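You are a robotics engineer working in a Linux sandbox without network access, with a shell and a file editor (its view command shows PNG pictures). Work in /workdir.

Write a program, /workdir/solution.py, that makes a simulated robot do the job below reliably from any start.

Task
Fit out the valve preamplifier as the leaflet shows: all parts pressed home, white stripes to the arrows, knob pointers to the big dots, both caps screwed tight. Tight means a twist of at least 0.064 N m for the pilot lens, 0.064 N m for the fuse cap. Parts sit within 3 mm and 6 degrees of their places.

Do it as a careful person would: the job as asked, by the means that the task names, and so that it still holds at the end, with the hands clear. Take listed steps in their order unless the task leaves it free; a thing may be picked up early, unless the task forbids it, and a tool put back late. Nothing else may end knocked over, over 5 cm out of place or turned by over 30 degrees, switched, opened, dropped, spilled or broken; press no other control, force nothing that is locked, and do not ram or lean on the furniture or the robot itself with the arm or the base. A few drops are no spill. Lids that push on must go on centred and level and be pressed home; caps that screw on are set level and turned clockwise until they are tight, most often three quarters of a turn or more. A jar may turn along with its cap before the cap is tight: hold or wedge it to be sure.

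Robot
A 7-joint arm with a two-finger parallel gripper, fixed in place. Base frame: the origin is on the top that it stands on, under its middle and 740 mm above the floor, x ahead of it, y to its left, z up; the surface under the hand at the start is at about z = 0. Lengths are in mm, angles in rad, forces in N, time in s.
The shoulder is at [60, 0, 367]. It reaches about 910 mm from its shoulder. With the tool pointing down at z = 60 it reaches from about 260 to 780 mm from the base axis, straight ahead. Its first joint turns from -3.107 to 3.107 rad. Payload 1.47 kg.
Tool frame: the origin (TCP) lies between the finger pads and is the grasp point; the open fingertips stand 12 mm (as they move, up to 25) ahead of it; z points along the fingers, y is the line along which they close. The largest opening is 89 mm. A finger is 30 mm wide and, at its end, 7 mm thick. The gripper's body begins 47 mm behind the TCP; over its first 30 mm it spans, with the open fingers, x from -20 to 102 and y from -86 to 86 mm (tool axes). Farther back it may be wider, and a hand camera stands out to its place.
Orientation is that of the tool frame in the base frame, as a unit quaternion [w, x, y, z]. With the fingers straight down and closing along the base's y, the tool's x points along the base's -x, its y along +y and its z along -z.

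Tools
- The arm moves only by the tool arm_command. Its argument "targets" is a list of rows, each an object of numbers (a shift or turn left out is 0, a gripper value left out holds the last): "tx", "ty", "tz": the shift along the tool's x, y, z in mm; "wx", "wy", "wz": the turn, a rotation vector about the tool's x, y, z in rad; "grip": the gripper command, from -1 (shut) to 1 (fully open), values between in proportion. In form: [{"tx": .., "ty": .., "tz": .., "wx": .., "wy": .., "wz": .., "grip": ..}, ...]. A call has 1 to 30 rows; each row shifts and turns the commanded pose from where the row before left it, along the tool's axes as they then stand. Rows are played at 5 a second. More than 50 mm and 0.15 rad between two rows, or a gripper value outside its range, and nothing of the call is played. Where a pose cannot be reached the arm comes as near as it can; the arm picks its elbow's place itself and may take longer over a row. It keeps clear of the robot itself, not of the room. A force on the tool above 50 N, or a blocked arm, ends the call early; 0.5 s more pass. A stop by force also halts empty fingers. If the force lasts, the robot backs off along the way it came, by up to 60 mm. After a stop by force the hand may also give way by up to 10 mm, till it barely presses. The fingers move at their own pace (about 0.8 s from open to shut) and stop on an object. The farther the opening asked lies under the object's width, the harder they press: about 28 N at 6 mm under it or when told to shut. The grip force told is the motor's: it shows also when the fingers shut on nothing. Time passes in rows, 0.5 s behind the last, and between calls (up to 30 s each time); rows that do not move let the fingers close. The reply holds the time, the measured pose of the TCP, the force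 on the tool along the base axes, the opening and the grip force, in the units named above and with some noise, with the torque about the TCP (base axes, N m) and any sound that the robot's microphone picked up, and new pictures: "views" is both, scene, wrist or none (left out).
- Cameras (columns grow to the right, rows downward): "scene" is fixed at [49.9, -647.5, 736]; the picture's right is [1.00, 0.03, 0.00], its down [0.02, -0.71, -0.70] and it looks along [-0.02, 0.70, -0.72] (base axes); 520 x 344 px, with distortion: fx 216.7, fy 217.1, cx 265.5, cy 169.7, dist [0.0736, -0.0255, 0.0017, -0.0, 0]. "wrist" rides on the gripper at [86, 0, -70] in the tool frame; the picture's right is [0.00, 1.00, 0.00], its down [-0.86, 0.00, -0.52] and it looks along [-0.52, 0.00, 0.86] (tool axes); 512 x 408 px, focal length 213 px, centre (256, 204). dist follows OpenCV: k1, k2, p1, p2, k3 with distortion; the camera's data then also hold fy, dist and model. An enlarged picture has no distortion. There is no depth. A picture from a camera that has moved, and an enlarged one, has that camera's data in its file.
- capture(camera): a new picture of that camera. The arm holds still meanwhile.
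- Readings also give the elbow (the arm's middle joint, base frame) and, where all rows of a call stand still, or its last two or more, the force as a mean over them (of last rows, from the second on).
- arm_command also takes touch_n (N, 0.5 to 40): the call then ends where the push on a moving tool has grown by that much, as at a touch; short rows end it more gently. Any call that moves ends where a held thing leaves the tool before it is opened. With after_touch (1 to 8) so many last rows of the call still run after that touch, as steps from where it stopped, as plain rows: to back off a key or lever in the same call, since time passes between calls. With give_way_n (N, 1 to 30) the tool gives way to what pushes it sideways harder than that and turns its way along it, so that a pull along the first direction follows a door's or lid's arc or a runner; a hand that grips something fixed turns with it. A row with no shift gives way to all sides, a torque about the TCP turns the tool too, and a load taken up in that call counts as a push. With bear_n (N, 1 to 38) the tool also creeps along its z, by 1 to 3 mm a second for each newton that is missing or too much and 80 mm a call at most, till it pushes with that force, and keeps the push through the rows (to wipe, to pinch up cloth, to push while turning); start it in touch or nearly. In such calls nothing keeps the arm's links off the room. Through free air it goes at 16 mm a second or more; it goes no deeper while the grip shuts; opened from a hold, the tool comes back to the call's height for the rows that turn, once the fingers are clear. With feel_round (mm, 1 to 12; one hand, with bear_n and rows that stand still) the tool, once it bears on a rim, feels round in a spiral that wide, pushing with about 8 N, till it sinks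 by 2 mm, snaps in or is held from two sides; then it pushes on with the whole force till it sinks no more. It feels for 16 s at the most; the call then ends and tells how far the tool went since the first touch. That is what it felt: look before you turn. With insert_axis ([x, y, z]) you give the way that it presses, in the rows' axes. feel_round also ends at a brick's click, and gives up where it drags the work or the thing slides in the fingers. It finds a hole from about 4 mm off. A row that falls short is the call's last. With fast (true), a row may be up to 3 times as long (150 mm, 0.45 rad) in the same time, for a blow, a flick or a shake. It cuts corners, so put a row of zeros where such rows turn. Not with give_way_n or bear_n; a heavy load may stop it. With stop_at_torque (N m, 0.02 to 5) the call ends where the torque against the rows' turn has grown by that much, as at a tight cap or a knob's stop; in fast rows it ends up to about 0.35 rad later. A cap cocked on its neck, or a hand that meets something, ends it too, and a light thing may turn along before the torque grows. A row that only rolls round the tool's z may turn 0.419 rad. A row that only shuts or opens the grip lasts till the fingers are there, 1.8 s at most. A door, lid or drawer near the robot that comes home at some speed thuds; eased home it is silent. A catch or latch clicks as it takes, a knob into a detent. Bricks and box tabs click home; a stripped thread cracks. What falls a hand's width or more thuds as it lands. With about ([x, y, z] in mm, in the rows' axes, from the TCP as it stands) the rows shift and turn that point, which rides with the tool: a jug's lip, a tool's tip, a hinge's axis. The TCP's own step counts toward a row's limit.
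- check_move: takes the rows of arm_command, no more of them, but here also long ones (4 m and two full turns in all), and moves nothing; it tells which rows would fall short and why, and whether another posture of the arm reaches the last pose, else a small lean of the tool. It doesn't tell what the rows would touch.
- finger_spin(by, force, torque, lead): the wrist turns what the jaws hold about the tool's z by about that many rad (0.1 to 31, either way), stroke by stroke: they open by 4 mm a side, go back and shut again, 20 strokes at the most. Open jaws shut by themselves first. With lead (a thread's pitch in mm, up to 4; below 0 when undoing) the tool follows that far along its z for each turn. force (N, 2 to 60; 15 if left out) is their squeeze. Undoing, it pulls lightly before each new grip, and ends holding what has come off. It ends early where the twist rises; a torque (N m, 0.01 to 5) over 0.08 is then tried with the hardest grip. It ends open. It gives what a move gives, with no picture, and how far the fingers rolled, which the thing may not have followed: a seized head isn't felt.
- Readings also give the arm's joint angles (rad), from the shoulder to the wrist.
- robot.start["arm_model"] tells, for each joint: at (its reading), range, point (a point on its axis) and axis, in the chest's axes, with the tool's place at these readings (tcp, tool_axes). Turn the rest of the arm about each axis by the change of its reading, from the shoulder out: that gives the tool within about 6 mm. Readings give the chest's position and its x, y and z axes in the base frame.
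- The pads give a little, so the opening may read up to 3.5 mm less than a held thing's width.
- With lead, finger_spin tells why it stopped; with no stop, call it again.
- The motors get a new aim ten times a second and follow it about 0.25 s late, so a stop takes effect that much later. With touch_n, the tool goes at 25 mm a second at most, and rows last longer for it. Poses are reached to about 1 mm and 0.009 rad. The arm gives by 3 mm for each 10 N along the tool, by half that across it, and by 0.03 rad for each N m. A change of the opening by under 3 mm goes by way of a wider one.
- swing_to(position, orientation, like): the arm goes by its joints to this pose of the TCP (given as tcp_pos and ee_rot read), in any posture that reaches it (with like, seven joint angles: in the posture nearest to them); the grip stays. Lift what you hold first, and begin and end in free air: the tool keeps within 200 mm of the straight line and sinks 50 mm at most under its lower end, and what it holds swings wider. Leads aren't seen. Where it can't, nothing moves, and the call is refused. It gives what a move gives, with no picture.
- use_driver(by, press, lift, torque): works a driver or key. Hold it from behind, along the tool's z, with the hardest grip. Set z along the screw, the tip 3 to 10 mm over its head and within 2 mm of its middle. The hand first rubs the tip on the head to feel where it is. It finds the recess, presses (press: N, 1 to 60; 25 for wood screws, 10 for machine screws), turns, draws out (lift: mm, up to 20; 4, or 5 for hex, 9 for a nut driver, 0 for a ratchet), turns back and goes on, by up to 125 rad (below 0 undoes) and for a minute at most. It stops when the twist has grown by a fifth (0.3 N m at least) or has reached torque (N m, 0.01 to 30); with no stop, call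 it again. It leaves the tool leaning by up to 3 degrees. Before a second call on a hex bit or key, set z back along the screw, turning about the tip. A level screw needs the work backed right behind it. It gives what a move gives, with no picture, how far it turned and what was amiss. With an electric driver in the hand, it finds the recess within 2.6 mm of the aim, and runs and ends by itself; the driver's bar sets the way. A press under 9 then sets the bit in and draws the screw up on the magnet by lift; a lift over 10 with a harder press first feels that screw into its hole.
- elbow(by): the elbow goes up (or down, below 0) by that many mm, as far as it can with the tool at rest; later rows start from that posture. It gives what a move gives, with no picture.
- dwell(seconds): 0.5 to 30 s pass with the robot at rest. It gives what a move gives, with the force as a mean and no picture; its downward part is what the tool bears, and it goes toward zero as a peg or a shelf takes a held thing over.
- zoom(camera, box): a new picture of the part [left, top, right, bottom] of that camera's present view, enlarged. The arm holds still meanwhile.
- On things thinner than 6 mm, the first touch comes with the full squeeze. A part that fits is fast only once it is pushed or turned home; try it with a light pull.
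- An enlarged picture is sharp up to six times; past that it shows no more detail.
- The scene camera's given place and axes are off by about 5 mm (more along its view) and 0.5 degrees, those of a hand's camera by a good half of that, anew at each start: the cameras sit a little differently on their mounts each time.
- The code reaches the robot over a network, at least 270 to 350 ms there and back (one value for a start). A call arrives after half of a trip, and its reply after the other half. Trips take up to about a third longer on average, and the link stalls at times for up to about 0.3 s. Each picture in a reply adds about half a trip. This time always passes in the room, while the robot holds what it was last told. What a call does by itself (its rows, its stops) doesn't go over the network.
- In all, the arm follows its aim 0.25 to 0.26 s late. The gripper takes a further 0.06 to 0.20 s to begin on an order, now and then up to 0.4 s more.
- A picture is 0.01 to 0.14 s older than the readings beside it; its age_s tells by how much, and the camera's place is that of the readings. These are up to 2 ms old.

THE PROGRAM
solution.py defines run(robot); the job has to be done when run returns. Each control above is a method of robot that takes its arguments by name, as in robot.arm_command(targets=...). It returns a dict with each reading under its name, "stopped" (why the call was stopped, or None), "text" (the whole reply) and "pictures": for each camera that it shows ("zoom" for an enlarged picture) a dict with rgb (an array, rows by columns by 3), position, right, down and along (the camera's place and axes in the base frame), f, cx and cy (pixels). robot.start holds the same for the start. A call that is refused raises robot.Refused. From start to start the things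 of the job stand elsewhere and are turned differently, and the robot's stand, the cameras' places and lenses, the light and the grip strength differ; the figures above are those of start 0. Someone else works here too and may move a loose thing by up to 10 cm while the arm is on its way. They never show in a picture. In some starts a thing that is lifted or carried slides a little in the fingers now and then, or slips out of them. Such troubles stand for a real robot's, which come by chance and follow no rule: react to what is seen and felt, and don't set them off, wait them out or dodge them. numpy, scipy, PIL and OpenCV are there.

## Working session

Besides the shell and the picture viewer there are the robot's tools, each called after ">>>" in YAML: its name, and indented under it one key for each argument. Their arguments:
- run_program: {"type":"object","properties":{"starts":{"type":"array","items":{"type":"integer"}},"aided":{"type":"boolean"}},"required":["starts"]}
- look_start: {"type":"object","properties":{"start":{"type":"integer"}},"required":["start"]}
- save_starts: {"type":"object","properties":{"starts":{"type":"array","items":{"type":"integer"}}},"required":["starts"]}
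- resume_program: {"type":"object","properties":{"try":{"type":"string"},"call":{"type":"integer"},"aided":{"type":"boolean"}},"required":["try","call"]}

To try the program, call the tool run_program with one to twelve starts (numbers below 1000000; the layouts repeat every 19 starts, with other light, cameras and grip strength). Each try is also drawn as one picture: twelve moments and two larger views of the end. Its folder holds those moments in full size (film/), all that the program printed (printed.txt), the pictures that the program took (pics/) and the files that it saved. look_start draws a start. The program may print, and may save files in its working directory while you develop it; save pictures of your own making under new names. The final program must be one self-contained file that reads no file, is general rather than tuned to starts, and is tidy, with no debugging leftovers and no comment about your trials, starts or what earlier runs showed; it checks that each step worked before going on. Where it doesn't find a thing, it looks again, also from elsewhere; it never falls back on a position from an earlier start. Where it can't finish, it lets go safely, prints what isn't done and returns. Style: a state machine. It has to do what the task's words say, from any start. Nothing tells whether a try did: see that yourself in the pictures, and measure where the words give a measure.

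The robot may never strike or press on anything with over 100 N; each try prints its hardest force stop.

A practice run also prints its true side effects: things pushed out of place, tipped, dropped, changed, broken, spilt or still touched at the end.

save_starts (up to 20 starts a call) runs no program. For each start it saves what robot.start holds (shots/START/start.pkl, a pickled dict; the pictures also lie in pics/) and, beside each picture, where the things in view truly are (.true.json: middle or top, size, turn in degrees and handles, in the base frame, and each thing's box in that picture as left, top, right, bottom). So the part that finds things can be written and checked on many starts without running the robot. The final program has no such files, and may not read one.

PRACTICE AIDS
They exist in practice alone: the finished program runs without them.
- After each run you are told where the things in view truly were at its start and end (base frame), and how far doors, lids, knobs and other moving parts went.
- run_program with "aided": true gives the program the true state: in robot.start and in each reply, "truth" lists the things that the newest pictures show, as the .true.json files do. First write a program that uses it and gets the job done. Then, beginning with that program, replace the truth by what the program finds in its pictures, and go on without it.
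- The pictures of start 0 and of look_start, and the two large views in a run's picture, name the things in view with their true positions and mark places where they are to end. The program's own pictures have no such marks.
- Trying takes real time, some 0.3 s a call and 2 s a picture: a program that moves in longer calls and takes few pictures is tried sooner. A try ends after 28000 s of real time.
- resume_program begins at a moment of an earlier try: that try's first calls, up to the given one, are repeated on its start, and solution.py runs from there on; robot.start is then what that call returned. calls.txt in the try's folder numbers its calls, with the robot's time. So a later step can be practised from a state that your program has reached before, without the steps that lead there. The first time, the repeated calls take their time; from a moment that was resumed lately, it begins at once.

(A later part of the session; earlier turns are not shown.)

```bash
cd /workdir && cat src/00_head.py src/10_arm.py src/15_solids.py
```

```text
"""Fits out the valve preamplifier in the order of its leaflet.

Lengths are in mm, angles in rad, forces in N; places are in the base frame
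unless a name says otherwise.
"""
from dataclasses import dataclass, field
from enum import Enum, auto
from itertools import product

import cv2
import numpy as np
from scipy import ndimage
from scipy.spatial.transform import Rotation

cv2.setNumThreads(1)

# ------------------------------------------------------------------ geometry

X, Y, Z = np.eye(3)
DEG = np.pi / 180


def vec(*values):
    return np.array(values, float)


def norm(v):
    return np.linalg.norm(v, axis=-1)


def unit(v):
    return v / np.maximum(norm(v), 1e-9)[..., None]


def wrap(angle):
    return (angle + np.pi) % (2 * np.pi) - np.pi


def turn(rotvec):
    return Rotation.from_rotvec(rotvec).as_matrix()


def rotvec_of(matrix):
    return Rotation.from_matrix(matrix).as_rotvec()


def heading_of(v):
    return np.arctan2(v[..., 1], v[..., 0])


def level(heading):
    """The level unit vector with this heading."""
    return np.stack([np.cos(heading), np.sin(heading), 0 * heading], -1)


def angle_between(a, b):
    return np.arccos(np.clip(np.sum(unit(a) * unit(b), -1), -1, 1))


def axes_from(z, x):
    """Axes whose z is given and whose x is as near as can be to the one given."""
    z = unit(z)
    x = x - z * (x @ z)
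    x = unit(x if norm(x) > 1e-6 else np.cross(z, Y if abs(z[1]) < 0.9 else X))
    return np.column_stack([x, np.cross(z, x), z])


class Pose:
    """A place p and axes R."""

    def __init__(self, p=(0, 0, 0), R=None):
        self.p = np.array(p, float)
        self.R = np.eye(3) if R is None else np.array(R, float)

    def __matmul__(self, other):
        return Pose(self.p + self.R @ other.p, self.R @ other.R)

    def inverse(self):
        return Pose(-self.R.T @ self.p, self.R.T)

    def out(self, points):
        return np.asarray(points) @ self.R.T + self.p

    def into(self, points):
        return (np.asarray(points) - self.p) @ self.R

    def shifted(self, by):
        return Pose(self.p + by, self.R)

    def nudged(self, step):
        """Shifted by step[:3] and turned in place by the rotation vector step[3:]."""
        return Pose(self.p + step[:3], turn(step[3:]) @ self.R)

    def blend(self, other, share):
        return self.nudged(share * np.r_[other.p - self.p, rotvec_of(other.R @ self.R.T)])

    def gap(self, other):
        return norm(other.p - self.p), norm(rotvec_of(other.R @ self.R.T))


def upright(p, heading=0.0):
    return Pose(p, turn(Z * heading))




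# ----------------------------------------------------------------------- arm

SHOULDER = vec(60, 0, 367)
FULL_OPENING = 88.8
LENS_PLACE = vec(86, 0, -70)
LENS_AXES = np.array([[0, 1, 0], [-0.8564, 0, -0.5164], [-0.5164, 0, 0.8564]]).T
LENS_PITCH = 0.543


def pointing(heading, pitch=0.0):
    """Tool axes with the camera looking toward the heading and the fingers leaning that way."""
    return turn(Z * heading) @ turn(-Y * pitch) @ np.diag([-1.0, 1, -1])


def bearing(p):
    return heading_of(p - SHOULDER)


def wrist_parts(pose):
    """The tool's axes as a roll round the vertical and a lean, both counted from its bearing."""
    axes = turn(-Z * bearing(pose.p)) @ pose.R
    lean = unit(np.cross(-Z, axes[:, 2])) * angle_between(-Z, axes[:, 2])
    return heading_of(-(turn(-lean) @ axes)[:, 0]) % (2 * np.pi), lean


def reach_margin(pose):
    """How much farther the arm could stretch at this pose."""
    back = SHOULDER - pose.p + 247 * pose.R[:, 2]
    along = back @ pose.R[:, 2]
    return 648.8 - np.hypot(along, np.sqrt(max(back @ back - along ** 2, 0)) - 76)


def arc(start, goal):
    """Poses along a swing round the base on which the wrist keeps off its end stop."""
    def spread(pose):
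        roll, lean = wrist_parts(pose)
        return np.r_[norm((pose.p - SHOULDER)[:2]), bearing(pose.p), pose.p[2], roll, lean]

    first, last = spread(start), spread(goal)
    change = np.abs(last - first)
    count = int(max(norm(change[[0, 2]]) + change[1] * max(first[0], last[0]), 150 * change[3], 300 * norm(change[4:])) / 45) + 1
    poses = []
    for radius, side, z, roll, *lean in np.linspace(first, last, count + 1)[1:]:
        poses.append(Pose(SHOULDER * vec(1, 1, 0) + radius * level(side) + z * Z,
                          turn(Z * side) @ turn(lean) @ pointing(roll)))
    return poses


class Arm:
    """Moves the tool and keeps track of where it has been told to be."""

    def __init__(self, robot):
        self.robot = robot
        self.reply = robot.start
        self.aim = self.pose
        self.heard = ""

    @property
    def pose(self):
        w, x, y, z = self.reply["ee_rot"]
        return Pose(self.reply["tcp_pos"], Rotation.from_quat([x, y, z, w]).as_matrix())

    @property
    def force(self):
        return np.array(self.reply["ft_force"], float)

    @property
    def width(self):
        return float(self.reply["width"])

    @property
    def stopped(self):
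        return self.reply["stopped"]

    def take(self, reply):
        self.reply = reply
        self.heard += " ".join(line for line in reply["text"].splitlines() if line.startswith("heard"))
        return reply

    def rows(self, poses, step=48.0, roll=0.145):
        """The rows that lead in straight legs through these poses."""
        rows, at = [], self.aim
        for goal in poses:
            shift, angle = at.gap(goal)
            count = max(int(np.ceil(max(shift / step, angle / roll))), 1)
            for here in [at.blend(goal, (k + 1) / count) for k in range(count)]:
                move = at.inverse() @ here
                rows.append(dict(zip(("tx", "ty", "tz", "wx", "wy", "wz"), map(float, np.r_[move.p, rotvec_of(move.R)]))))
                at = here
        return rows

    def follow(self, poses, step=48.0, roll=0.145, opening=None, **options):
        """Goes through these poses; tells whether nothing stopped it."""
        rows = self.rows(poses, step, roll)
        if opening is not None:
            rows[0]["grip"] = float(np.clip(2 * opening / FULL_OPENING - 1, -1, 1))
        for first in range(0, len(rows), 30):
            self.take(self.robot.arm_command(targets=rows[first:first + 30], **options))
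            if self.stopped or "out of reach" in self.reply["text"]:
                self.aim = self.pose
                return False
        self.aim = poses[-1]
        return True

    def grip(self, opening):
        return self.follow([self.aim], opening=opening)

    def can_follow(self, poses):
        rows = self.rows(poses, 400.0, 1.0)
        return all("every row is in reach" in self.robot.check_move(targets=rows[:30])["text"] for _ in rows[:1])


# -------------------------------------------------------------------- solids

class Box:
    def __init__(self, low, high, pose=Pose()):
        self.half = np.abs(np.subtract(high, low)) / 2
        self.pose = pose @ Pose(np.add(low, high) / 2)
        self.bound = norm(self.half)

    def distance(self, points):
        over = np.abs(self.pose.into(points)) - self.half
        return norm(np.maximum(over, 0)) + np.minimum(over.max(-1), 0)

    def hides(self, points, eye):
        start = self.pose.into(points)
        way = self.pose.into(eye) - start + 1e-9
        a, b = (-self.half - start) / way, (self.half - start) / way
        return np.maximum(np.minimum(a, b).max(-1), 0.004) < np.minimum(np.maximum(a, b).min(-1), 1)

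    def skin(self, spacing):
        """Points all over its faces."""
        lines = [np.linspace(-h, h, int(np.ceil(2 * h / spacing)) + 1) for h in self.half]
        grid = np.stack(np.meshgrid(*lines), -1).reshape(-1, 3)
        return self.pose.out(grid[np.any(np.abs(grid) > self.half - 1e-6, -1)])


class Cylinder:
    def __init__(self, radius, low, high, pose=Pose()):
        self.radius, self.half = radius, (high - low) / 2
        self.pose = pose @ Pose(Z * (low + high) / 2)
        self.bound = np.hypot(radius, self.half)

    def distance(self, points):
        local = self.pose.into(points)
        out, up = np.hypot(local[..., 0], local[..., 1]) - self.radius, np.abs(local[..., 2]) - self.half
        return np.hypot(np.maximum(out, 0), np.maximum(up, 0)) + np.minimum(np.maximum(out, up), 0)

    def hides(self, points, eye):
        start = self.pose.into(points)
        way = self.pose.into(eye) - start + 1e-9
        a, b = (-self.half - start[..., 2]) / way[..., 2], (self.half - start[..., 2]) / way[..., 2]
        first, last = np.maximum(np.minimum(a, b), 0.004), np.minimum(np.maximum(a, b), 1)
        start, way = start[..., :2], way[..., :2]
        nearest = np.clip(-np.sum(start * way, -1) / np.sum(way * way, -1), first, last)
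        return (first < last) & (norm(start + nearest[..., None] * way) < self.radius - 0.3)

    def skin(self, spacing):
        around = level(np.linspace(0, 2 * np.pi, int(2 * np.pi * self.radius / spacing) + 4, endpoint=False))
        heights = np.linspace(-self.half, self.half, int(2 * self.half / spacing) + 2)
        return self.pose.out((self.radius * around + heights[:, None, None] * Z).reshape(-1, 3))


def hidden(points, eye, solids):
    found = np.zeros(points.shape[:-1], bool)
    for solid in solids:
        found |= solid.hides(points, eye)
    return found


def fingertip(opening):
    """How far the fingertips stand ahead of the TCP."""
    return np.sqrt(55 ** 2 - (opening / 2 - 9) ** 2) - 29.9


def finger_solids(opening):
    tip, gap = fingertip(opening), opening / 2
    pieces = [(16, 0, 7, 0, 39), (8, 7, 14, 8, 45), (14, 0, 18, 39, 56), (12, 0, 32, 52, 70), (7, 15, 48, 61, 92)]
    return [Box((-wide, side * (gap + inner), tip - back), (wide, side * (gap + outer), tip - front))
            for wide, inner, outer, front, back in pieces for side in (-1, 1)]


PALM = Box((-26, -50, -80), (26, 50, -44))
HAND_BODY = [PALM, Box((-34, -51, -150), (34, 51, -80)), Box((-56, -17, -120), (-33, 17, -77)),
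             Box((-13, -13, -13), (13, 13, 13), Pose((90, 0, -78), LENS_AXES)),
             Box((34, -6, -126), (80, 6, -84)), Cylinder(50, -300, -150)]
```

```bash
cd /workdir && cat src/20_vision.py src/25_fixtures.py
```

```text
# ------------------------------------------------------------------ pictures

class Lens:
    """How the wrist camera really sits on its mount, and the tint that it gives the table."""

    def __init__(self):
        self.error = np.zeros(6)
        self.table_tint = vec(-0.05, -0.25)

    def pose(self, step=0.0):
        error = self.error + step
        return Pose(error[:3], turn(error[3:]))


def pick(image, pixels):
    """The image's values at these pixel places."""
    flat = np.clip(pixels.reshape(-1, 2), -9, 30000).astype(np.float32)
    count = len(flat)
    flat = np.concatenate([flat, np.zeros((1024 - count % 1024, 2), np.float32)]).reshape(-1, 1024, 2)
    values = cv2.remap(image, flat, None, cv2.INTER_LINEAR, borderMode=cv2.BORDER_REPLICATE)
    return values.reshape((-1,) + image.shape[2:])[:count].reshape(pixels.shape[:-1] + image.shape[2:])


def blurred(image, sigma):
    return cv2.GaussianBlur(image, (0, 0), sigma)


class Picture:
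    """One picture of the wrist camera."""

    def __init__(self, data, lens, opening):
        self.rgb = np.ascontiguousarray(data["rgb"])
        self.lens = lens
        axes = np.column_stack([data["right"], data["down"], data["along"]])
        self.told = Pose(data["position"], Rotation.from_matrix(axes).as_matrix())
        self.f = float(data["f"])
        self.middle = vec(data["cx"], data["cy"]) - 0.5
        self.size = vec(*self.rgb.shape[1::-1])
        self.opening = opening

    @property
    def camera(self):
        return self.told @ self.lens.pose()

    def flatten(self, local):
        return self.f * local[..., :2] / np.maximum(local[..., 2:], 1e-3) + self.middle

    def project(self, points):
        return self.flatten(self.camera.into(points))

    def normals(self, points, tangents):
        """Where these edge points show, and the edges' normals in the picture."""
        pixels = self.project(points)
        along = unit(self.project(points + 0.05 * tangents) - pixels)
        return pixels, along[..., ::-1] * vec(1, -1)

    def scale(self, points):
        """Pixels to the mm at these points."""
        return self.f / np.maximum(self.camera.into(points)[..., 2], 1.0)

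    def inside(self, pixels, margin=1.0):
        return np.all((pixels >= margin) & (pixels <= self.size - 1 - margin), -1)

    def free(self):
        """1 where the hand leaves the view free, 0 where it does not and along the border."""
        mask = np.zeros(self.rgb.shape[:2], np.float32)
        mask[2:-2, 2:-2] = 1
        camera = Pose(LENS_PLACE, LENS_AXES) @ self.lens.pose()
        for solid in finger_solids(self.opening) + [PALM]:
            corners = camera.into(solid.skin(999))
            corners = np.clip(self.flatten(corners[corners[:, 2] > 5]), -9999, 9999)
            cv2.fillConvexPoly(mask, cv2.convexHull(np.round(corners).astype(np.int32)), 0)
        return mask

    def tones(self, blur=0.8):
        """The picture on a scale on which a step counts alike in light and in shade."""
        return blurred(np.log(self.rgb.astype(np.float32) + 12), blur)

    def edges(self, spread):
        """Sharp edges as vectors of twice their normal's angle, spread over so many pixels."""
        tones = self.tones()
        tones -= blurred(tones, 4)
        dx, dy = (cv2.Sobel(tones, cv2.CV_32F, *order, scale=1 / 8) for order in ((1, 0), (0, 1)))
        thin = cv2.Canny((1000 * dx).astype(np.int16), (1000 * dy).astype(np.int16), 8, 14, L2gradient=True) > 0
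        xx, xy, yy = (cv2.transform(product, np.ones((1, 3))) for product in (dx * dx, dx * dy, dy * dy))
        weight = thin * self.free() / (xx + yy + 0.04 ** 2)
        field = blurred(cv2.merge([(xx - yy) * weight, 2 * xy * weight]), spread) * np.float32(2.5 * spread)
        return field / np.maximum(np.hypot(field[..., :1], field[..., 1:]), 1)

    def tints(self):
        """Red and blue against green, counted from the table's tint, and brightness against the surroundings."""
        red, green, blue = cv2.split(blurred(np.log(self.rgb.astype(np.float32) + 4), 0.7))
        light = (red + green + blue) / 3
        around = cv2.medianBlur(cv2.resize(40 * light, (64, 51), interpolation=cv2.INTER_AREA).astype(np.uint8), 21)
        around = cv2.resize(around.astype(np.float32) / 40, light.shape[::-1])
        table_red, table_blue = self.lens.table_tint.astype(np.float32)
        return cv2.merge([red - green - table_red, blue - green - table_blue, light - around])


def nearest_edges(tones, pixels, normals, reach):
    """How far along its normal each pixel place is from a strong edge, and that edge's strength."""
    steps = np.arange(-np.ceil(reach) - 1, np.ceil(reach) + 1.01, 0.5)
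    along = normals[:, ::-1] * vec(-1, 1)
    line = pixels[:, None] + steps[None, :, None] * normals[:, None]
    profile = sum(pick(tones, line + k * along[:, None]) for k in (-1.5, 0, 1.5)) / 3
    slope = norm(profile[:, 2:] - profile[:, :-2])
    steps = steps[1:-1]
    before, here, after = slope[:, :-2], slope[:, 1:-1], slope[:, 2:]
    peaks = np.where((here >= before) & (here > after), here, 0)
    best = np.argmax(np.sqrt(np.minimum(peaks, 0.25)) * np.exp(-0.5 * (1.5 * steps[1:-1] / reach) ** 2), 1)
    rows = np.arange(len(pixels))
    a, b, c = before[rows, best], here[rows, best], after[rows, best]
    offsets = steps[1:-1][best] + 0.25 * np.clip((a - c) / np.minimum(a - 2 * b + c, -1e-6), -1, 1)
    return offsets, peaks[rows, best]


def fit(edges_of, pose, pictures, slack, reaches, screens=(), calibrate=False):
    """Lays a model's edges on those in the pictures.

    edges_of(eye) gives points and tangents in the model's frame; slack tells how far each of the six
    parts of the pose may be off; reaches, how many mm to search in each round. It gives the pose and
    the share of the edges that met one in a picture. With calibrate, the camera's mount is fitted too.
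    """
    start, lens = pose, pictures[0].lens
    slack = np.r_[slack, (8, 8, 8, 0.01, 0.01, 0.01) if calibrate else np.zeros(6)] + 1e-7
    views = [(picture, picture.tones(), picture.free()) for picture in pictures]
    share = 0.0
    for reach in reaches:
        slopes, misses, weights, widths = [], [], [], []
        for picture, tones, free in views:
            camera = picture.camera
            points, tangents = edges_of(pose.into(camera.p))
            points, tangents = pose.out(points), tangents @ pose.R.T
            pixels, normals = picture.normals(points, tangents)
            seen = (pick(free, pixels) > 0.99) & ~hidden(points, camera.p, screens)
            if seen.sum() < 6:
                continue
            points, pixels, normals = points[seen], pixels[seen], normals[seen]
            scale = np.median(picture.scale(points))
            width = max(reach * scale, 2.0)
            offsets, strengths = nearest_edges(tones, pixels, normals, width)
            local = camera.into(points)
            pull = np.c_[normals, -np.sum(normals * local[:, :2], 1) / local[:, 2]] * picture.f / local[:, 2:]
            push = pull @ camera.R.T
            slopes.append(np.c_[push, np.cross(points - pose.p, push), -pull, -np.cross(local, pull)])
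            misses.append(offsets)
            weights.append(strengths ** 2 / (strengths ** 2 + 0.05 ** 2) / (0.5 + (0.3 * scale) ** 2))
            widths.append(np.c_[np.full(len(offsets), width), strengths])
        if not slopes:
            return pose, 0.0
        slopes, misses, weights, widths = map(np.concatenate, (slopes, misses, weights, widths))
        drift = np.r_[pose.p - start.p, rotvec_of(pose.R @ start.R.T), lens.error if calibrate else np.zeros(6)]
        step = np.zeros(12)
        for _ in range(5):
            trust = 0.1 * weights / (1 + (3 * (misses - slopes @ step) / widths[:, 0]) ** 2) ** 2
            step = np.linalg.solve(slopes.T @ (trust[:, None] * slopes) + np.diag(slack ** -2.0),
                                   slopes.T @ (trust * misses) - drift / slack ** 2)
        pose = pose.nudged(step[:6])
        lens.error = lens.error + step[6:] * calibrate
        share = np.mean((np.abs(misses - slopes @ step) < widths[:, 0] / 2) & (widths[:, 1] > 0.04))
    return pose, share


# ------------------------------------------------------ chassis and the blocks

def circle(x, y, z, radius, spacing=3.0):
    angles = np.linspace(0, 2 * np.pi, max(int(2 * np.pi * radius / spacing), 10), endpoint=False)
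    return np.c_[vec(x, y, z) + radius * level(angles), level(angles + np.pi / 2)]


def rectangle(half_x, half_y, z, spacing=5.0):
    corners = [vec(sx * half_x, sy * half_y, z) for sx, sy in ((1, 1), (-1, 1), (-1, -1), (1, -1), (1, 1))]
    sides = []
    for a, b in zip(corners, corners[1:]):
        points = np.linspace(a, b, int(norm(b - a) / spacing) + 2)[1:-1]
        sides.append(np.c_[points, unit(b - a) + 0 * points])
    return np.concatenate(sides)


DECK, SOCKET_TOP = 55.0, 69.5
SOCKETS = [(-128, 69), (-60, 69), (8, 69), (-128, 5), (-64, 5), (0, 5), (64, 5), (128, 5)]
SHAFTS = [(-81, -67), (-27, -67), (27, -67), (81, -67)]
LAMP, FUSE_HOLDER = (-135, -67), (135, -67)

CHASSIS_MARKS = np.concatenate(
    [circle(x, y, z, radius) for x, y in SOCKETS for z, radius in ((SOCKET_TOP, 17.4), (SOCKET_TOP, 4.2), (DECK, 24.45))]
    + [circle(x, y, DECK, 13.4) for x, y in SHAFTS])
CHASSIS_OUTLINE = rectangle(165, 100, DECK)
BLOCK_HOLES = [(60.0 * i, 68.3 * j) for i in (-1, 0, 1) for j in (-1, 0, 1)]
BLOCK_MARKS = np.concatenate([circle(x, y, 20, 11.2) for x, y in BLOCK_HOLES] + [rectangle(87, 98, 20)])
HOLDER_MARKS = np.concatenate([circle(26, 0, 12, 3.6), circle(-26, 0, 12, 5), rectangle(50, 18, 12, 3.0)])


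def chassis_solids(pose):
    def post(place, radius, top):
        return Cylinder(radius, DECK, top, pose @ Pose((*place, 0)))

    return ([Box((-165, -100, 0), (165, 100, DECK), pose), Box((62, 36, DECK), (162, 98, 111), pose),
             post(LAMP, 9, 69), post(FUSE_HOLDER, 8, 75)]
            + [post(place, 17.4, SOCKET_TOP) for place in SOCKETS] + [post(place, 3, 70) for place in SHAFTS])


def marks_of(marks):
    return lambda eye: (marks[:, :3], marks[:, 3:])


class Chart:
    """A square of the table seen from above, in cells."""

    def __init__(self, middle, half, cell):
        self.cell = cell
        self.corner = vec(middle[0] - half, middle[1] - half, 0)
        line = np.arange(0, 2 * half, cell)
        self.points = self.corner + np.stack(np.meshgrid(line, line, [0]), -1)[:, :, 0]

    def warp(self, picture, image, z):
        """The image as it falls on the plane at this height."""
        camera = picture.camera
        lens = np.array([[picture.f, 0, picture.middle[0]], [0, picture.f, picture.middle[1]], [0, 0, 1]])
        mapping = lens @ camera.R.T @ np.column_stack([X * self.cell, Y * self.cell, self.corner + Z * z - camera.p])
        warped = cv2.warpPerspective(image, mapping, self.points.shape[:2], flags=cv2.INTER_LINEAR | cv2.WARP_INVERSE_MAP)
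        return warped

    def at(self, layer, points):
        return pick(layer, (points - self.corner)[..., :2] / self.cell)

    def edges(self, pictures, z):
        """The edges on the plane at this height, as most of the pictures show them."""
        total, count = np.zeros(self.points.shape[:2], complex), np.full(self.points.shape[:2], 0.7)
        for picture in pictures:
            seen = self.warp(picture, picture.free(), z) > 0.99
            if not seen.any():
                continue
            points, camera = self.points[seen] + Z * z, picture.camera
            spread = max(0.9 * self.cell * np.median(picture.scale(points)), 1.0)
            found = self.warp(picture, picture.edges(spread), z)[seen] @ np.array([1, 1j])
            normal, local = np.exp(0.5j * np.angle(found)), camera.into(points)
            across = np.c_[normal.real, normal.imag, -(normal.real * local[:, 0] + normal.imag * local[:, 1]) / local[:, 2]]
            total[seen] += np.abs(found) * np.exp(2j * heading_of(across @ camera.R.T))
            count[seen] += 1
        return total / count

    def best_match(self, pictures, marks, headings, allowed=1.0):
        """Where level marks agree best with the pictures: the pose, and a score of up to 1."""
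        layers = [(marks[marks[:, 2] == z], self.edges(pictures, z)) for z in np.unique(marks[:, 2])]
        layers = [(some, cv2.merge([found.real.astype(np.float32), found.imag.astype(np.float32)])) for some, found in layers]
        half = int(norm(marks[:, :2]).max() / self.cell) + 1
        best = (-1.0, None)
        for heading in headings:
            score = 0
            for some, found in layers:
                column, row = np.round(upright(0 * Z, heading).out(some[:, :3])[:, :2] / self.cell).astype(int).T + half
                angles = 2 * (heading_of(some[:, 3:]) + heading)
                stencil = np.zeros((2 * half + 1, 2 * half + 1, 2), np.float32)
                np.add.at(stencil, (row, column), -np.c_[np.cos(angles), np.sin(angles)] / len(marks))
                score = score + sum(cv2.filter2D(found[..., k], -1, stencil[..., k], borderType=cv2.BORDER_CONSTANT) for k in (0, 1))
            score = score * allowed
            place = np.unravel_index(np.argmax(score), score.shape)
            best = max(best, (score[place], upright(self.points[place], heading)), key=lambda found: found[0])
        return best[::-1]


ON_TABLE = vec(15, 15, 0, 0, 0, 0.2)


def measure_table_tint(pictures, chassis):
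    """Sets the table's tint to the commonest one round the chassis."""
    points = chassis.out(np.concatenate([rectangle(165 + out, 100 + out, 0) for out in (40, 80, 120, 160)])[:, :3])
    tints = np.concatenate([pick(picture.tints(), picture.project(points))[picture.inside(picture.project(points))]
                            for picture in pictures])[:, :2]
    tint = np.median(tints, 0)
    for width in (0.2, 0.1, 0.1):
        tint = np.average(tints, 0, np.exp(-0.5 * (norm(tints - tint) / width) ** 2))
    pictures[0].lens.table_tint = pictures[0].lens.table_tint + tint
```

```bash
cd /workdir && cat src/30_parts.py src/35_finding.py tmp/ds.py tmp/dv.py tmp/m.py
```

```text
# --------------------------------------------------------------------- parts

PAINTS = {
    "black": ((0.12, -0.02, -1.3), (0.14, 0.18, 0.75)), "smoke": ((0.09, 0.08, -0.3), (0.08, 0.09, 0.7)),
    "gloss": ((0.11, 0.06, -0.2), (0.10, 0.12, 1.0)), "steel": ((0.03, 0.16, 0.7), (0.12, 0.12, 0.55)),
    "red": ((1.2, -0.1, -0.5), (0.45, 0.22, 1.2)), "brown": ((0.5, -0.33, -0.7), (0.17, 0.17, 0.6)),
    "green": ((-0.55, -0.33, -0.3), (0.24, 0.2, 1.0)), "blue": ((-0.3, 0.58, -0.2), (0.22, 0.22, 1.0)),
    "brass": ((0.2, -0.85, -0.7), (0.15, 0.35, 0.7)), "cream": ((0.08, 0.02, 0.6), (0.14, 0.16, 0.5)),
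}


class Shape:
    """A body of revolution round z, with its foot at z = 0.

    outline lists (radius, height) from foot to top, creases the sharp rings, paints the stretches
    of surface (from, to, colour); core is what blocks the view where the outline is glass.
    """

    def __init__(self, outline, creases, paints, core=None):
        self.outline = np.array(outline, float)
        self.creases, self.paints = creases, paints
        self.radius, self.height = self.outline.max(0)
        radii, heights = np.array(core or outline, float).T
        self.core = heights + 1e-4 * np.arange(len(heights)), radii
        self.stencils = {}

    def visible(self, points, eye):
        path = points[:, None] + np.geomspace(0.7, 110, 24)[:, None] * unit(eye - points)[:, None]
        return np.all(norm(path[..., :2]) > np.interp(path[..., 2], *self.core, left=0, right=0) - 0.35, 1)

    def edges(self, eye, spacing=1.6):
        """Points and tangents of the edges that show from this place."""
        off, side = norm(eye[:2]) + 1e-6, heading_of(eye)
        starts, ends = self.outline[:-1], self.outline[1:]
        normals = unit(ends - starts)[:, ::-1] * vec(1, -1)
        found = []

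        def facing(normal, radius, height, angles):
            return normal[0] * (off * np.cos(angles) - radius) + normal[1] * (eye[2] - height) > 0

        def ring(radius, height, keep=None):
            angles = np.linspace(-np.pi, np.pi, int(2 * np.pi * radius / spacing) + 4, endpoint=False)
            angles = side + (angles if keep is None else angles[keep(angles)])
            found.append(np.c_[radius * level(angles) + height * Z, level(angles + np.pi / 2)])

        for (radius, height), end, normal in zip(starts, ends, normals):
            cosine = (radius * normal[0] - normal[1] * (eye[2] - height)) / (normal[0] * off + 1e-9)
            if abs(cosine) < 1:
                count = int(norm(end - (radius, height)) / spacing * off / norm(eye - height * Z)) + 1
                line = (radius, height) + np.outer((np.arange(count) + 0.5) / count, end - (radius, height))
                for way in level(side + np.arccos(cosine) * vec(-1, 1)):
                    tangent = -normal[1] * way + normal[0] * Z
                    found.append(np.c_[np.outer(line[:, 0], way) + np.outer(line[:, 1], Z), np.tile(tangent, (count, 1))])
        for (radius, height), below, above in zip(starts[1:], normals, normals[1:]):
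            if (radius, height) not in self.creases:
                ring(radius, height, lambda a: facing(below, radius, height, a) != facing(above, radius, height, a))
        for radius, height in self.creases:
            ring(radius, height)
        found = np.concatenate(found)
        found = found[self.visible(found[:, :3], eye)]
        return found[:, :3], found[:, 3:]

    def patches(self, eye, count):
        """For each paint, points on it that face this place; none where it does not show."""
        shares, angles = (np.arange(160) * 0.618) % 1, np.linspace(0, 2 * np.pi, 160)
        found = []
        for start, end, _ in self.paints:
            way = np.subtract(end, start)
            radius, height = (start + np.outer(0.15 + 0.7 * shares, way)).T
            points = radius[:, None] * level(angles) + height[:, None] * Z
            normals = unit(way[1] * level(angles) - way[0] * Z)
            points = points[(np.sum(normals * unit(eye - points), 1) > 0.3) & self.visible(points, eye)]
            found.append(points[np.linspace(0, len(points) - 1, count).astype(int)] if len(points) > 12 else None)
        return found

    def stencil(self, slant, distance, count):
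        """Edges and paints in fixed numbers, as seen from this angle to the axis."""
        key = slant, distance, count
        if key not in self.stencils:
            eye = self.height / 2 * Z + distance * vec(np.sin(slant), 0, np.cos(slant))
            points, tangents = self.edges(eye)
            some = np.linspace(0, len(points) - 1, count).astype(int)
            patches = self.patches(eye, count // 6)
            paints = [list(PAINTS).index(paint[2]) for paint, patch in zip(self.paints, patches) if patch is not None]
            points = np.concatenate([points[some] + 0.3 * tangents[some], points[some]] + [p for p in patches if p is not None])
            self.stencils[key] = np.c_[points, np.ones(len(points))].T.astype(np.float32), np.repeat(paints, count // 6).astype(int)
        return self.stencils[key]


def valve(base, glass, micas, colour):
    foot, top = [(0, 13.5), (base, 13.5), (base, 34)], glass[-1][1]
    return Shape(foot + glass, foot[1:] + [(11.3, height) for height in micas],
                 [((base, 13.5), (base, 34), colour), ((11, micas[0]), (11, micas[1]), "smoke"),
                  ((11, top - 8), (0, top - 2), "smoke")], foot + [(11, 34), (11, top - 8), (0, top - 2)])


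def transformer(colour):
    return Shape([(0, 13.5), (16, 13.5), (16, 25), (17.4, 25), (17.4, 68.8), (16.2, 70), (0, 70)],
                 [(16, 13.5), (17.4, 25), (17, 69.6)],
                 [((17.4, 25), (17.4, 69), colour), ((16, 70), (0, 70), colour), ((16, 13.5), (16, 25), "black")])


def knob(colour, top):
    return Shape([(0, 0), (14.4, 0), (14.4, 1.2), (11, 2.8), (10.6, 19.5), (9.8, 20.3), (0, 20.3)],
                 [(14.4, 1.2), (10.2, 20)],
                 [((14.4, 1.3), (11, 2.9), colour), ((11, 3), (10.6, 19.5), colour), ((9.8, 20.3), (0, 20.3), top)])


SHAPES = {
    "power valve": valve(16, [(15, 34), (18.4, 41), (18.4, 93), (13.5, 102), (7, 105.3), (0, 106)], (41.5, 90), "black"),
    "rectifier": valve(15.8, [(14, 34), (14, 83), (12.2, 88), (7, 92), (0, 93)], (41, 77), "red"),
    "pre valve": valve(15.8, [(14, 34), (14, 67), (12.2, 72), (7, 76), (0, 77)], (40.6, 61), "brown"),
    "shield": Shape([(0, 0), (19.7, 0), (19.7, 84.5), (17.7, 86.3), (0, 86.3)], [(19.7, 0), (17.7, 86.3), (7.9, 86.3)],
                    [((17.7, 86.3), (7.9, 86.3), "steel"), ((7.9, 86.3), (0, 86.3), "smoke")]),
    "input transformer": transformer("green"),
    "output transformer": transformer("blue"),
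    "black knob": knob("black", "gloss"),
    "red knob": knob("red", "red"),
    "bulb": Shape([(0, 0), (4.5, 0), (4.5, 13.5), (5.5, 19), (5.5, 23), (3.6, 26.8), (0, 28)], [(4.5, 0), (4.5, 13.5)],
                  [((4.5, 0), (4.5, 13.5), "brass"), ((5.5, 15), (5.5, 24), "cream"), ((5.5, 24), (0, 28), "cream")]),
    "fuse": Shape([(0, 0), (3, 0), (3, 32), (0, 32)], [(3, 0), (3, 32)], [((3, 12), (3, 32), "steel")]),
    "lens": Shape([(0, 0), (12.6, 0), (12.6, 17.5), (12.2, 17.5), (12.2, 24), (10, 28.3), (5.5, 31.2), (0, 32)],
                  [(12.6, 0), (12.4, 17.5)], [((12.2, 18), (12.2, 24), "red"), ((12.2, 24.5), (0, 32), "red")]),
    "fuse cap": Shape([(0, 0), (11.6, 0), (11.6, 22.8), (10.4, 24), (0, 24)], [(11.6, 0), (10.4, 24)],
                      [((11.6, 0), (11.6, 22), "black"), ((10.4, 24), (0, 24), "gloss")]),
}


# ------------------------------------------------------------- finding parts

def untable(tints):
    """Near 1 where a tint is not that of the table, lit or in shade."""
    off = (tints[..., 0] / 0.06) ** 2 + (tints[..., 1] / 0.06) ** 2 + (np.maximum(-0.8 - tints[..., 2], 0) / 0.4) ** 2
    return 1 - np.exp(-0.5 * off)


class Clues:
    """A picture's edges and paints, in a form against which many guesses are scored quickly."""

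    def __init__(self, picture, spread=1.7):
        self.picture = picture
        tints = picture.tints()
        strange = untable(tints)
        paints = [strange * np.exp(-0.5 * cv2.transform(((tints - np.float32(tint)) / np.float32(width)) ** 2, np.ones((1, 3))))
                  for tint, width in PAINTS.values()]
        free = picture.free()
        layers = [paint * free for paint in paints] + list(cv2.split(picture.edges(spread))) + [free, strange]
        self.layers = (127 * np.array(layers)).astype(np.int8).reshape(len(layers), -1)

    def layer(self, index):
        return self.layers[index].reshape(self.picture.rgb.shape[:2]).astype(np.float32) / 127

    def score(self, shape, feet, axes, screens, count):
        """For each guess: how well its edges agree, how well its paints agree, and how much of it shows."""
        picture, camera = self.picture, self.picture.camera
        result = np.zeros((len(feet), 3), np.float32)
        middles = feet + axes * shape.height / 2
        chosen = np.flatnonzero(picture.inside(picture.project(middles), -10))
        clear = sum(~hidden(middles[chosen] + axes[chosen] * shape.height * end, camera.p, screens) for end in (-0.2, 0.4)) / 2
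        sights = camera.p - middles[chosen]
        slants = np.round(angle_between(sights, axes[chosen]) / 0.12)
        ranges = np.round(np.log(norm(sights)) / 0.5)
        lens = np.array([[picture.f, 0, picture.middle[0] + 0.5], [0, picture.f, picture.middle[1] + 0.5], [0, 0, 1]]) @ camera.R.T
        width, height = picture.size.astype(int)
        for slant, distance in set(zip(slants, ranges)):
            stencil, paints = shape.stencil(0.12 * slant, np.exp(0.5 * distance), count)
            group = np.flatnonzero((slants == slant) & (ranges == distance))
            for some in np.array_split(group, len(group) // 3000 + 1):
                up = axes[chosen[some]]
                across = unit(np.cross(up, sights[some]))
                frames = np.stack([np.cross(across, up), across, up, feet[chosen[some]] - camera.p]) @ lens.T
                u, v, depth = frames.T.astype(np.float32) @ stencil
                u, v = u / depth, v / depth
                du, dv = u[:, :count] - u[:, count:2 * count], v[:, :count] - v[:, count:2 * count]
                index = np.clip(v[:, count:], 0, height - 1).astype(np.int32) * width + np.clip(u[:, count:], 0, width - 1).astype(np.int32)
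                rim, face = index[:, :count], index[:, count:]
                agree = (self.layers[-4][rim] * (dv * dv - du * du) - self.layers[-3][rim] * 2 * du * dv) / (du * du + dv * dv + 1e-9)
                shown = self.layers[-2][rim].mean(1) / 127
                paint = self.layers[paints, face].mean(1) if len(paints) else agree.mean(1)
                weight = clear[some] * shown ** 2
                result[chosen[some]] = np.c_[agree.mean(1) / 127, paint / 127, shown] * (weight / np.maximum(shown, 0.01))[:, None]
        return result


def agreement(shape, feet, axes, clues, screens, count=36):
    """How well the pictures bear out these guesses, by their edges and by their paints, from 0 to 1."""
    total = sum(one.score(shape, feet, axes, screens, count) for one in clues)
    return np.maximum(total[:, :2], 0) / (total[:, 2:] + 0.25)


def merit(agreements):
    return agreements[:, 0] * (0.25 + agreements[:, 1]) ** 0.7
import sys; sys.path.insert(0,'/workdir/tmp')
from dv import load, truth
from sol import *
import pickle,glob,time,os
np.set_printoptions(precision=2,suppress=True,legacy='1.25',linewidth=200)
def rundir(s): return glob.glob(f'/workdir/runs/01[34]_start{s}')[0]
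def survey(s,cal=True):
    L=Lens(); f=f'/workdir/tmp/cal{s}.pk'
    if cal and os.path.exists(f): L.__dict__.update(pickle.load(open(f,'rb')))
    return [Picture(p,L,88.8) for p in load(rundir(s),('zoom',))]
def things(s):
    T={}
    for t in truth(s)+pickle.load(open(rundir(s)+'/truth.pk','rb')): T[(t['name'],tuple(np.round(np.array(t['centre'])/1)))]=t
    out=[]
    for t in T.values():
        if not any(o['name']==t['name'] and norm(np.subtract(o['centre'],t['centre']))<8 for o in out): out.append(t)
    return out
def chassis_true(s):
    t=[t for t in things(s) if 'chassis' in t['name']][0]; return upright([*t['centre'][:2],0],t['yaw']*DEG)
def gam(i,g=.6): return np.ascontiguousarray((255*(i[:,:,::-1]/255.)**g).astype(np.uint8))
NAMES={'tall glass valve':['power valve'],'rectifier glass valve':['rectifier'],'short glass valve':['pre valve'],'valve shield':['shield'],'input transformer':['input transformer'],'output transformer':['output transformer'],'pointer knob':['black knob','red knob'],'pilot bulb':['bulb'],'cartridge fuse':['fuse'],'pilot lens':['lens'],'fuse cap':['fuse cap']}
import cv2,glob,json,numpy as np,os
def load(d,kinds=('wrist','zoom'),a=0,b=99999):
    out=[]
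    for f in sorted(glob.glob(d+'/pics/*.json'),key=lambda f:int(os.path.basename(f).split('_')[0])):
        n=os.path.basename(f)[:-5]
        if 'true' in n: continue
        i,k=n.split('_')
        if k in kinds and a<=int(i)<=b:
            p=json.load(open(f)); p['rgb']=cv2.imread(f[:-5]+'.png')[:,:,::-1].copy(); p['name']=n; out.append(p)
    return out
def proj(p,P):
    A=np.array([p['right'],p['down'],p['along']]); v=(P-np.array(p['position']))@A.T
    z=np.maximum(v[...,2],1e-3)
    return np.stack([p['f']*v[...,0]/z+p['cx']-.5,p['f']*v[...,1]/z+p['cy']-.5],-1)
def ray(p,uv):
    A=np.array([p['right'],p['down'],p['along']]); uv=np.array(uv,float)
    return np.stack([(uv[...,0]+.5-p['cx'])/p['f'],(uv[...,1]+.5-p['cy'])/p['f'],np.ones(uv.shape[:-1])],-1)@A
def hit(p,uv,z):
    d=ray(p,uv); c=np.array(p['position']); return c+d*((z-c[2])/d[...,2])[...,None]
def truth(s):
    T={}
    for c in ['scene','wrist']:
        for t in json.load(open(f'/workdir/shots/{s%19}/pics/000_{c}.true.json'))['things']: T[(t['name'],tuple(t['centre']))]=t
    return list(T.values())
import cv2,glob,numpy as np,sys
# m.py dir cols first last [scale]
d=sys.argv[1]; cols=int(sys.argv[2]); a=int(sys.argv[3]); b=int(sys.argv[4]); sc=float(sys.argv[5]) if len(sys.argv)>5 else 1
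f=[x for x in sorted(glob.glob(d+'/pics/*.png')) if a<=int(x.split('/')[-1].split('_')[0])<=b]
ims=[]
for x in f:
    i=cv2.imread(x); o=np.zeros((408,512,3),np.uint8); k=min(1,512/i.shape[1],408/i.shape[0]); i=cv2.resize(i,None,fx=k,fy=k) if k<1 else i
    o[:i.shape[0],:i.shape[1]]=i[:408,:512]; o=cv2.resize(o,None,fx=sc,fy=sc,interpolation=cv2.INTER_AREA); cv2.putText(o,x.split('/')[-1][:-4],(3,14),0,0.5,(0,255,255),1); ims.append(o)
while len(ims)%cols: ims.append(ims[0]*0)
cv2.imwrite('tmp/a.png',np.vstack([np.hstack(ims[i:i+cols]) for i in range(0,len(ims),cols)])); print(len(f))
```

```bash
cd /workdir && cat tmp/exp2.py tmp/e4.py; for f in t1 t2 t3 t4 t5; do echo "--- $f"; cat tmp/$f.py; done; cat tmp/build.sh tmp/mk.sh
```

```text
class B(Arm):
    def travel(b,goal,z=300):
        a=b.aim; up=Pose([a.p[0],a.p[1],max(z,a.p[2])],a.R); over=Pose([goal.p[0],goal.p[1],max(z,goal.p[2])],goal.R)
        if not b.follow([up]+arc(up,over)+[goal],roll=0.44,step=140,fast=True) : print('travel stop',b.reply['text'].split('\n')[8:])
    def show(b,tag=''):
        L=b.reply; print(tag,L['t'],L['tcp_pos'],'d',np.round(b.pose.p-b.aim.p,1),L['ft_force'],L['moment'],L['width'],[l for l in L['text'].split('\n')[7:] if not l.startswith(('chest','elbow','joint','stops so','grip_f','mean'))])
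    def zoom_at(b,P,half):
        t=b.pose; v=Pose(t.out(LENS_PLACE),t.R@LENS_AXES).into(P); u=256+213.1*v[0]/v[2]; w=204+213.1*v[1]/v[2]; h=max(34,213.1*half/v[2]); hw=h*512/408
        u=np.clip(u,hw,512-hw); w=np.clip(w,h,408-h)
        return b.robot.zoom(camera='wrist',box=[int(u-hw),int(w-h),int(u+hw),int(w+h)])
    def hand(b,ahead=25,half=45): b.zoom_at(b.pose.out(Z*ahead),half)
    def pick(b,tag,g,w):
        b.travel(g.shifted(Z*70)); b.grip(w); b.follow([g],15,touch_n=15); b.grip(0); b.show(tag+' shut'); held=b.pose; b.follow([g.shifted(Z*120)],25); b.show(tag+' up'); return held
def C(x,y,z): return vec(487.45-x,-177.45-y,z)
import pickle
def run(robot):
    b=B(robot); T={}
    def note(r):
        for t in r.get('truth',[]): T[(t['name'],tuple(np.round(np.array(t.get('centre',t.get('top',[0,0,0])))/6)))]=t
    note(robot.start)
    for radius,roll,lean,sides in ((420,90,10,np.linspace(-115,95,11)),(330,270,0,np.linspace(115,-95,8))):
        for side in sides*DEG:
            g=Pose(SHOULDER*vec(1,1,0)+radius*level(side)+340*Z,turn(Z*side)@turn(-Y*lean*DEG)@pointing(roll*DEG))
            if not b.follow(arc(b.aim,g)): b.show('STOP')
            for box in ([0,0,256,230],[256,0,512,230]):
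                r=robot.zoom(camera='wrist',box=box); note(r)
    print(r['pictures']['zoom']['rgb'].shape,len(T))
    pickle.dump(list(T.values()),open('truth.pk','wb'))
--- t1
from ds import *
for s in range(19,38):
    P=survey(s,False); T=chassis_true(s); t0=time.time()
    ch=Chart(SHOULDER+X*200,720,5.0)
    pose,sc=ch.best_match(P,np.concatenate([CHASSIS_MARKS,CHASSIS_OUTLINE]),np.arange(0,360,4)*DEG); t1=time.time()
    g0=pose.gap(T)
    V=[p for p in P if p.inside(p.project(pose.out(CHASSIS_MARKS[:,:3]))).mean()>0.25]
    for re in ((9,7,5),(3,2,1.5,1)):
        pose,share=fit(marks_of(CHASSIS_MARKS),pose,V,ON_TABLE,re,chassis_solids(pose),True)
    print(s,'%.2f'%sc,np.array(g0),len(V),pose.p-T.p,'%.2f'%(pose.gap(T)[1]/DEG),'%.2f'%share,P[0].lens.error*[1,1,1,1e3,1e3,1e3],'%.1f %.1f'%(t1-t0,time.time()-t1))
    pickle.dump(P[0].lens.__dict__,open(f'tmp/cal{s}.pk','wb'))
--- t2
from ds import *
for s in range(19,38):
    for t in things(s):
        if t.get('tilt',0)>3: print(s,t['name'],t['centre'],t['yaw'],t['tilt'],t['foot_top_z'],{k:v for k,v in t.items() if k not in('name','centre','yaw','tilt','foot_top_z','box','size')})
--- t3
from ds import *
from collections import defaultdict
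D=defaultdict(list)
for s in range(19,38):
    P=survey(s,False); T=chassis_true(s)
    V=[p for p in P if p.inside(p.project(T.out(CHASSIS_MARKS[:,:3]))).mean()>0.25]
    for re in ((9,7,5),(3,2,1.5,1)): pose,share=fit(marks_of(CHASSIS_MARKS),T,V,vec(.3,.3,0,0,0,.005),re,chassis_solids(T),True)
    measure_table_tint(V,pose); print(s,'%.2f'%share,P[0].lens.table_tint,end=' | ')
    pickle.dump(P[0].lens.__dict__,open(f'tmp/cal{s}.pk','wb'))
    for p in P:
        tn=None
        for t in things(s):
            if t['name'] not in NAMES: continue
            name=NAMES[t['name']][0]; sh=SHAPES[name]
            if t['tilt']==0: q=upright([*t['centre'][:2],t['foot_top_z'][0]])
            elif name=='power valve' and t['foot_top_z'][0]==0: a=level((t['yaw']+90)*DEG); q=Pose(t['centre']-53*a,axes_from(a,Z))
            else: continue
            if not p.inside(p.project(vec(*t['centre'])),30) or hidden(vec(*t['centre']),p.camera.p,chassis_solids(T)): continue
            tn=p.tints() if tn is None else tn
            for i,(pa,pts) in enumerate(zip(sh.paints,sh.patches(q.into(p.camera.p),20))):
                if pts is None: continue
                v=pick(tn,p.project(q.out(pts))); n=name
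                if 'knob' in name: n='red knob' if np.median(pick(tn,p.project(q.out(circle(0,0,10,10)[:,:3])))[:,0])>0.6 else 'black knob'
                D[n,i].append(v)
            ring=pick(tn,p.project(circle(*t['centre'][:2],0,45,20)[:,:3])); D['table',0].append(ring)
        for nm,pts in (('deck',[[x,-35,55] for x in range(-150,150,20)]),('socket',[[x,y+13,69.5] for x,y in SOCKETS])):
            u=p.project(T.out(pts)); 
            if p.inside(u).any(): D[nm,0].append(pick(p.tints() if tn is None else tn,u)[p.inside(u)])
print()
for k in sorted(D):
    v=np.concatenate(D[k]); print('%-22s'%k[0],k[1],len(v),*[np.percentile(v[:,c],[10,25,50,75,90]) for c in range(3)])
pickle.dump(dict(D),open('tmp/tints.pk','wb'))
--- t4
from ds import *
import sys
def run(s):
    t0=time.time(); P=survey(s); T=chassis_true(s); scr=chassis_solids(T)[:2]
    ch=Chart(SHOULDER+X*200,720,3.0)
    C=[Clues(p) for p in P if untable(p.tints()[::8,::8]).mean()<0.9]; t1=time.time()
    occ={}
    for z in (0,12,24,45,70,86):
        tot=0; cnt=0.01
        for c in C:
            f=ch.warp(c.picture,c.layer(-2),z); tot=tot+f*ch.warp(c.picture,c.layer(-1),z); cnt=cnt+f
        occ[z]=(tot/cnt).astype(np.float32)
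    print(s,len(C),t1-t0,time.time()-t1)
    return np.hstack([(255*cv2.merge([occ[a],occ[b],occ[c]])).astype(np.uint8) for a,b,c in((12,12,12),(12,45,86))])
a=[run(s) for s in (19,27,22,36)]
cv2.imwrite('tmp/a.png',np.vstack([np.hstack(a[:2]),np.hstack(a[2:])]))
--- t5
from ds import *
from scipy.optimize import minimize
def outline(q,sh):
    w,z0,z1,d=sh; c=[vec(w,0,z0),vec(w,d,z1),vec(-w,d,z1),vec(-w,0,z0),vec(w,0,z0)]; P=[];T=[]
    for a,b in zip(c,c[1:]): P.append(np.linspace(a,b,40)); T.append(np.tile(unit(b-a),(40,1)))
    return q.out(np.concatenate(P)),np.concatenate(T)@q.R.T
for s,q0 in ((22,(490,-380,180)),(36,(415,385,-90)),(19,(620,-62,-135)),(27,(635,40,-45))):
    P=survey(s); x=np.r_[q0,210,10,250,170]
    for sp in (14,8,4,2):
        E=[p.edges(sp) for p in P]
        def cost(x):
            pts,tn=outline(upright([x[0],x[1],0],x[2]*DEG),x[3:]); tot=0
            for p,e in zip(P,E):
                u,n=p.normals(pts,tn); ok=p.inside(u)
                if ok.any(): v=pick(e,u[ok]); n=n[ok]; tot+=np.sum(v[:,0]*(n[:,0]**2-n[:,1]**2)+v[:,1]*2*n[:,0]*n[:,1])
            return -tot
        r=minimize(cost,x,method='Nelder-Mead',options=dict(initial_simplex=np.r_[[x],x+np.diag([1,1,.2,1,1,2,2])*sp*1.5],maxfev=350)); x=r.x
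    print(s,x,r.fun)
    pts,_=outline(upright([x[0],x[1],0],x[2]*DEG),x[3:]); V=sorted(P,key=lambda p:-p.inside(p.project(pts)).sum())[:4]; ims=[]
    for p in V:
        im=gam(p.rgb,.8)
        for u in p.project(pts): cv2.circle(im,tuple(np.clip(u,-9,999).astype(int)),2,(0,0,255),-1)
        ims.append(cv2.resize(im,None,fx=.8,fy=.8))
    row=np.hstack(ims); A=row if s==22 else np.vstack([A,row])
cv2.imwrite('tmp/a.png',A)
cd /workdir; cat src/*.py > tmp/sol.py
cd /workdir; cat src/00_head.py src/10_arm.py tmp/exp2.py $1 > solution.py
```

View /workdir/start0/pics/000_scene.png

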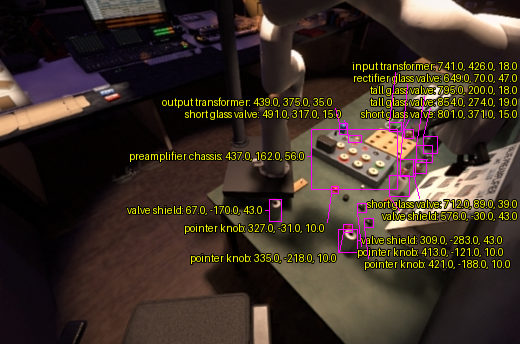

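```bash
cd /workdir && python3 tmp/m.py runs/013_start22 4 1 36 0.75 && ls runs/013_start22 runs/013_start22/pics | head -30; nproc; free -g
```

```text
21
runs/013_start22:
calls.txt
film
film.png
pics
printed.txt
solution.py
truth.pk

runs/013_start22/pics:
000_scene.json
000_scene.png
000_wrist.json
000_wrist.png
002_zoom.json
002_zoom.png
003_zoom.json
003_zoom.png
005_zoom.json
005_zoom.png
007_zoom.json
007_zoom.png
009_zoom.json
009_zoom.png
010_zoom.json
010_zoom.png
012_zoom.json
012_zoom.png
013_zoom.json
013_zoom.png
2
               total        used        free      shared  buff/cache   available
Mem:               3           0           3           0           0           3
Swap:              0           0           0
```

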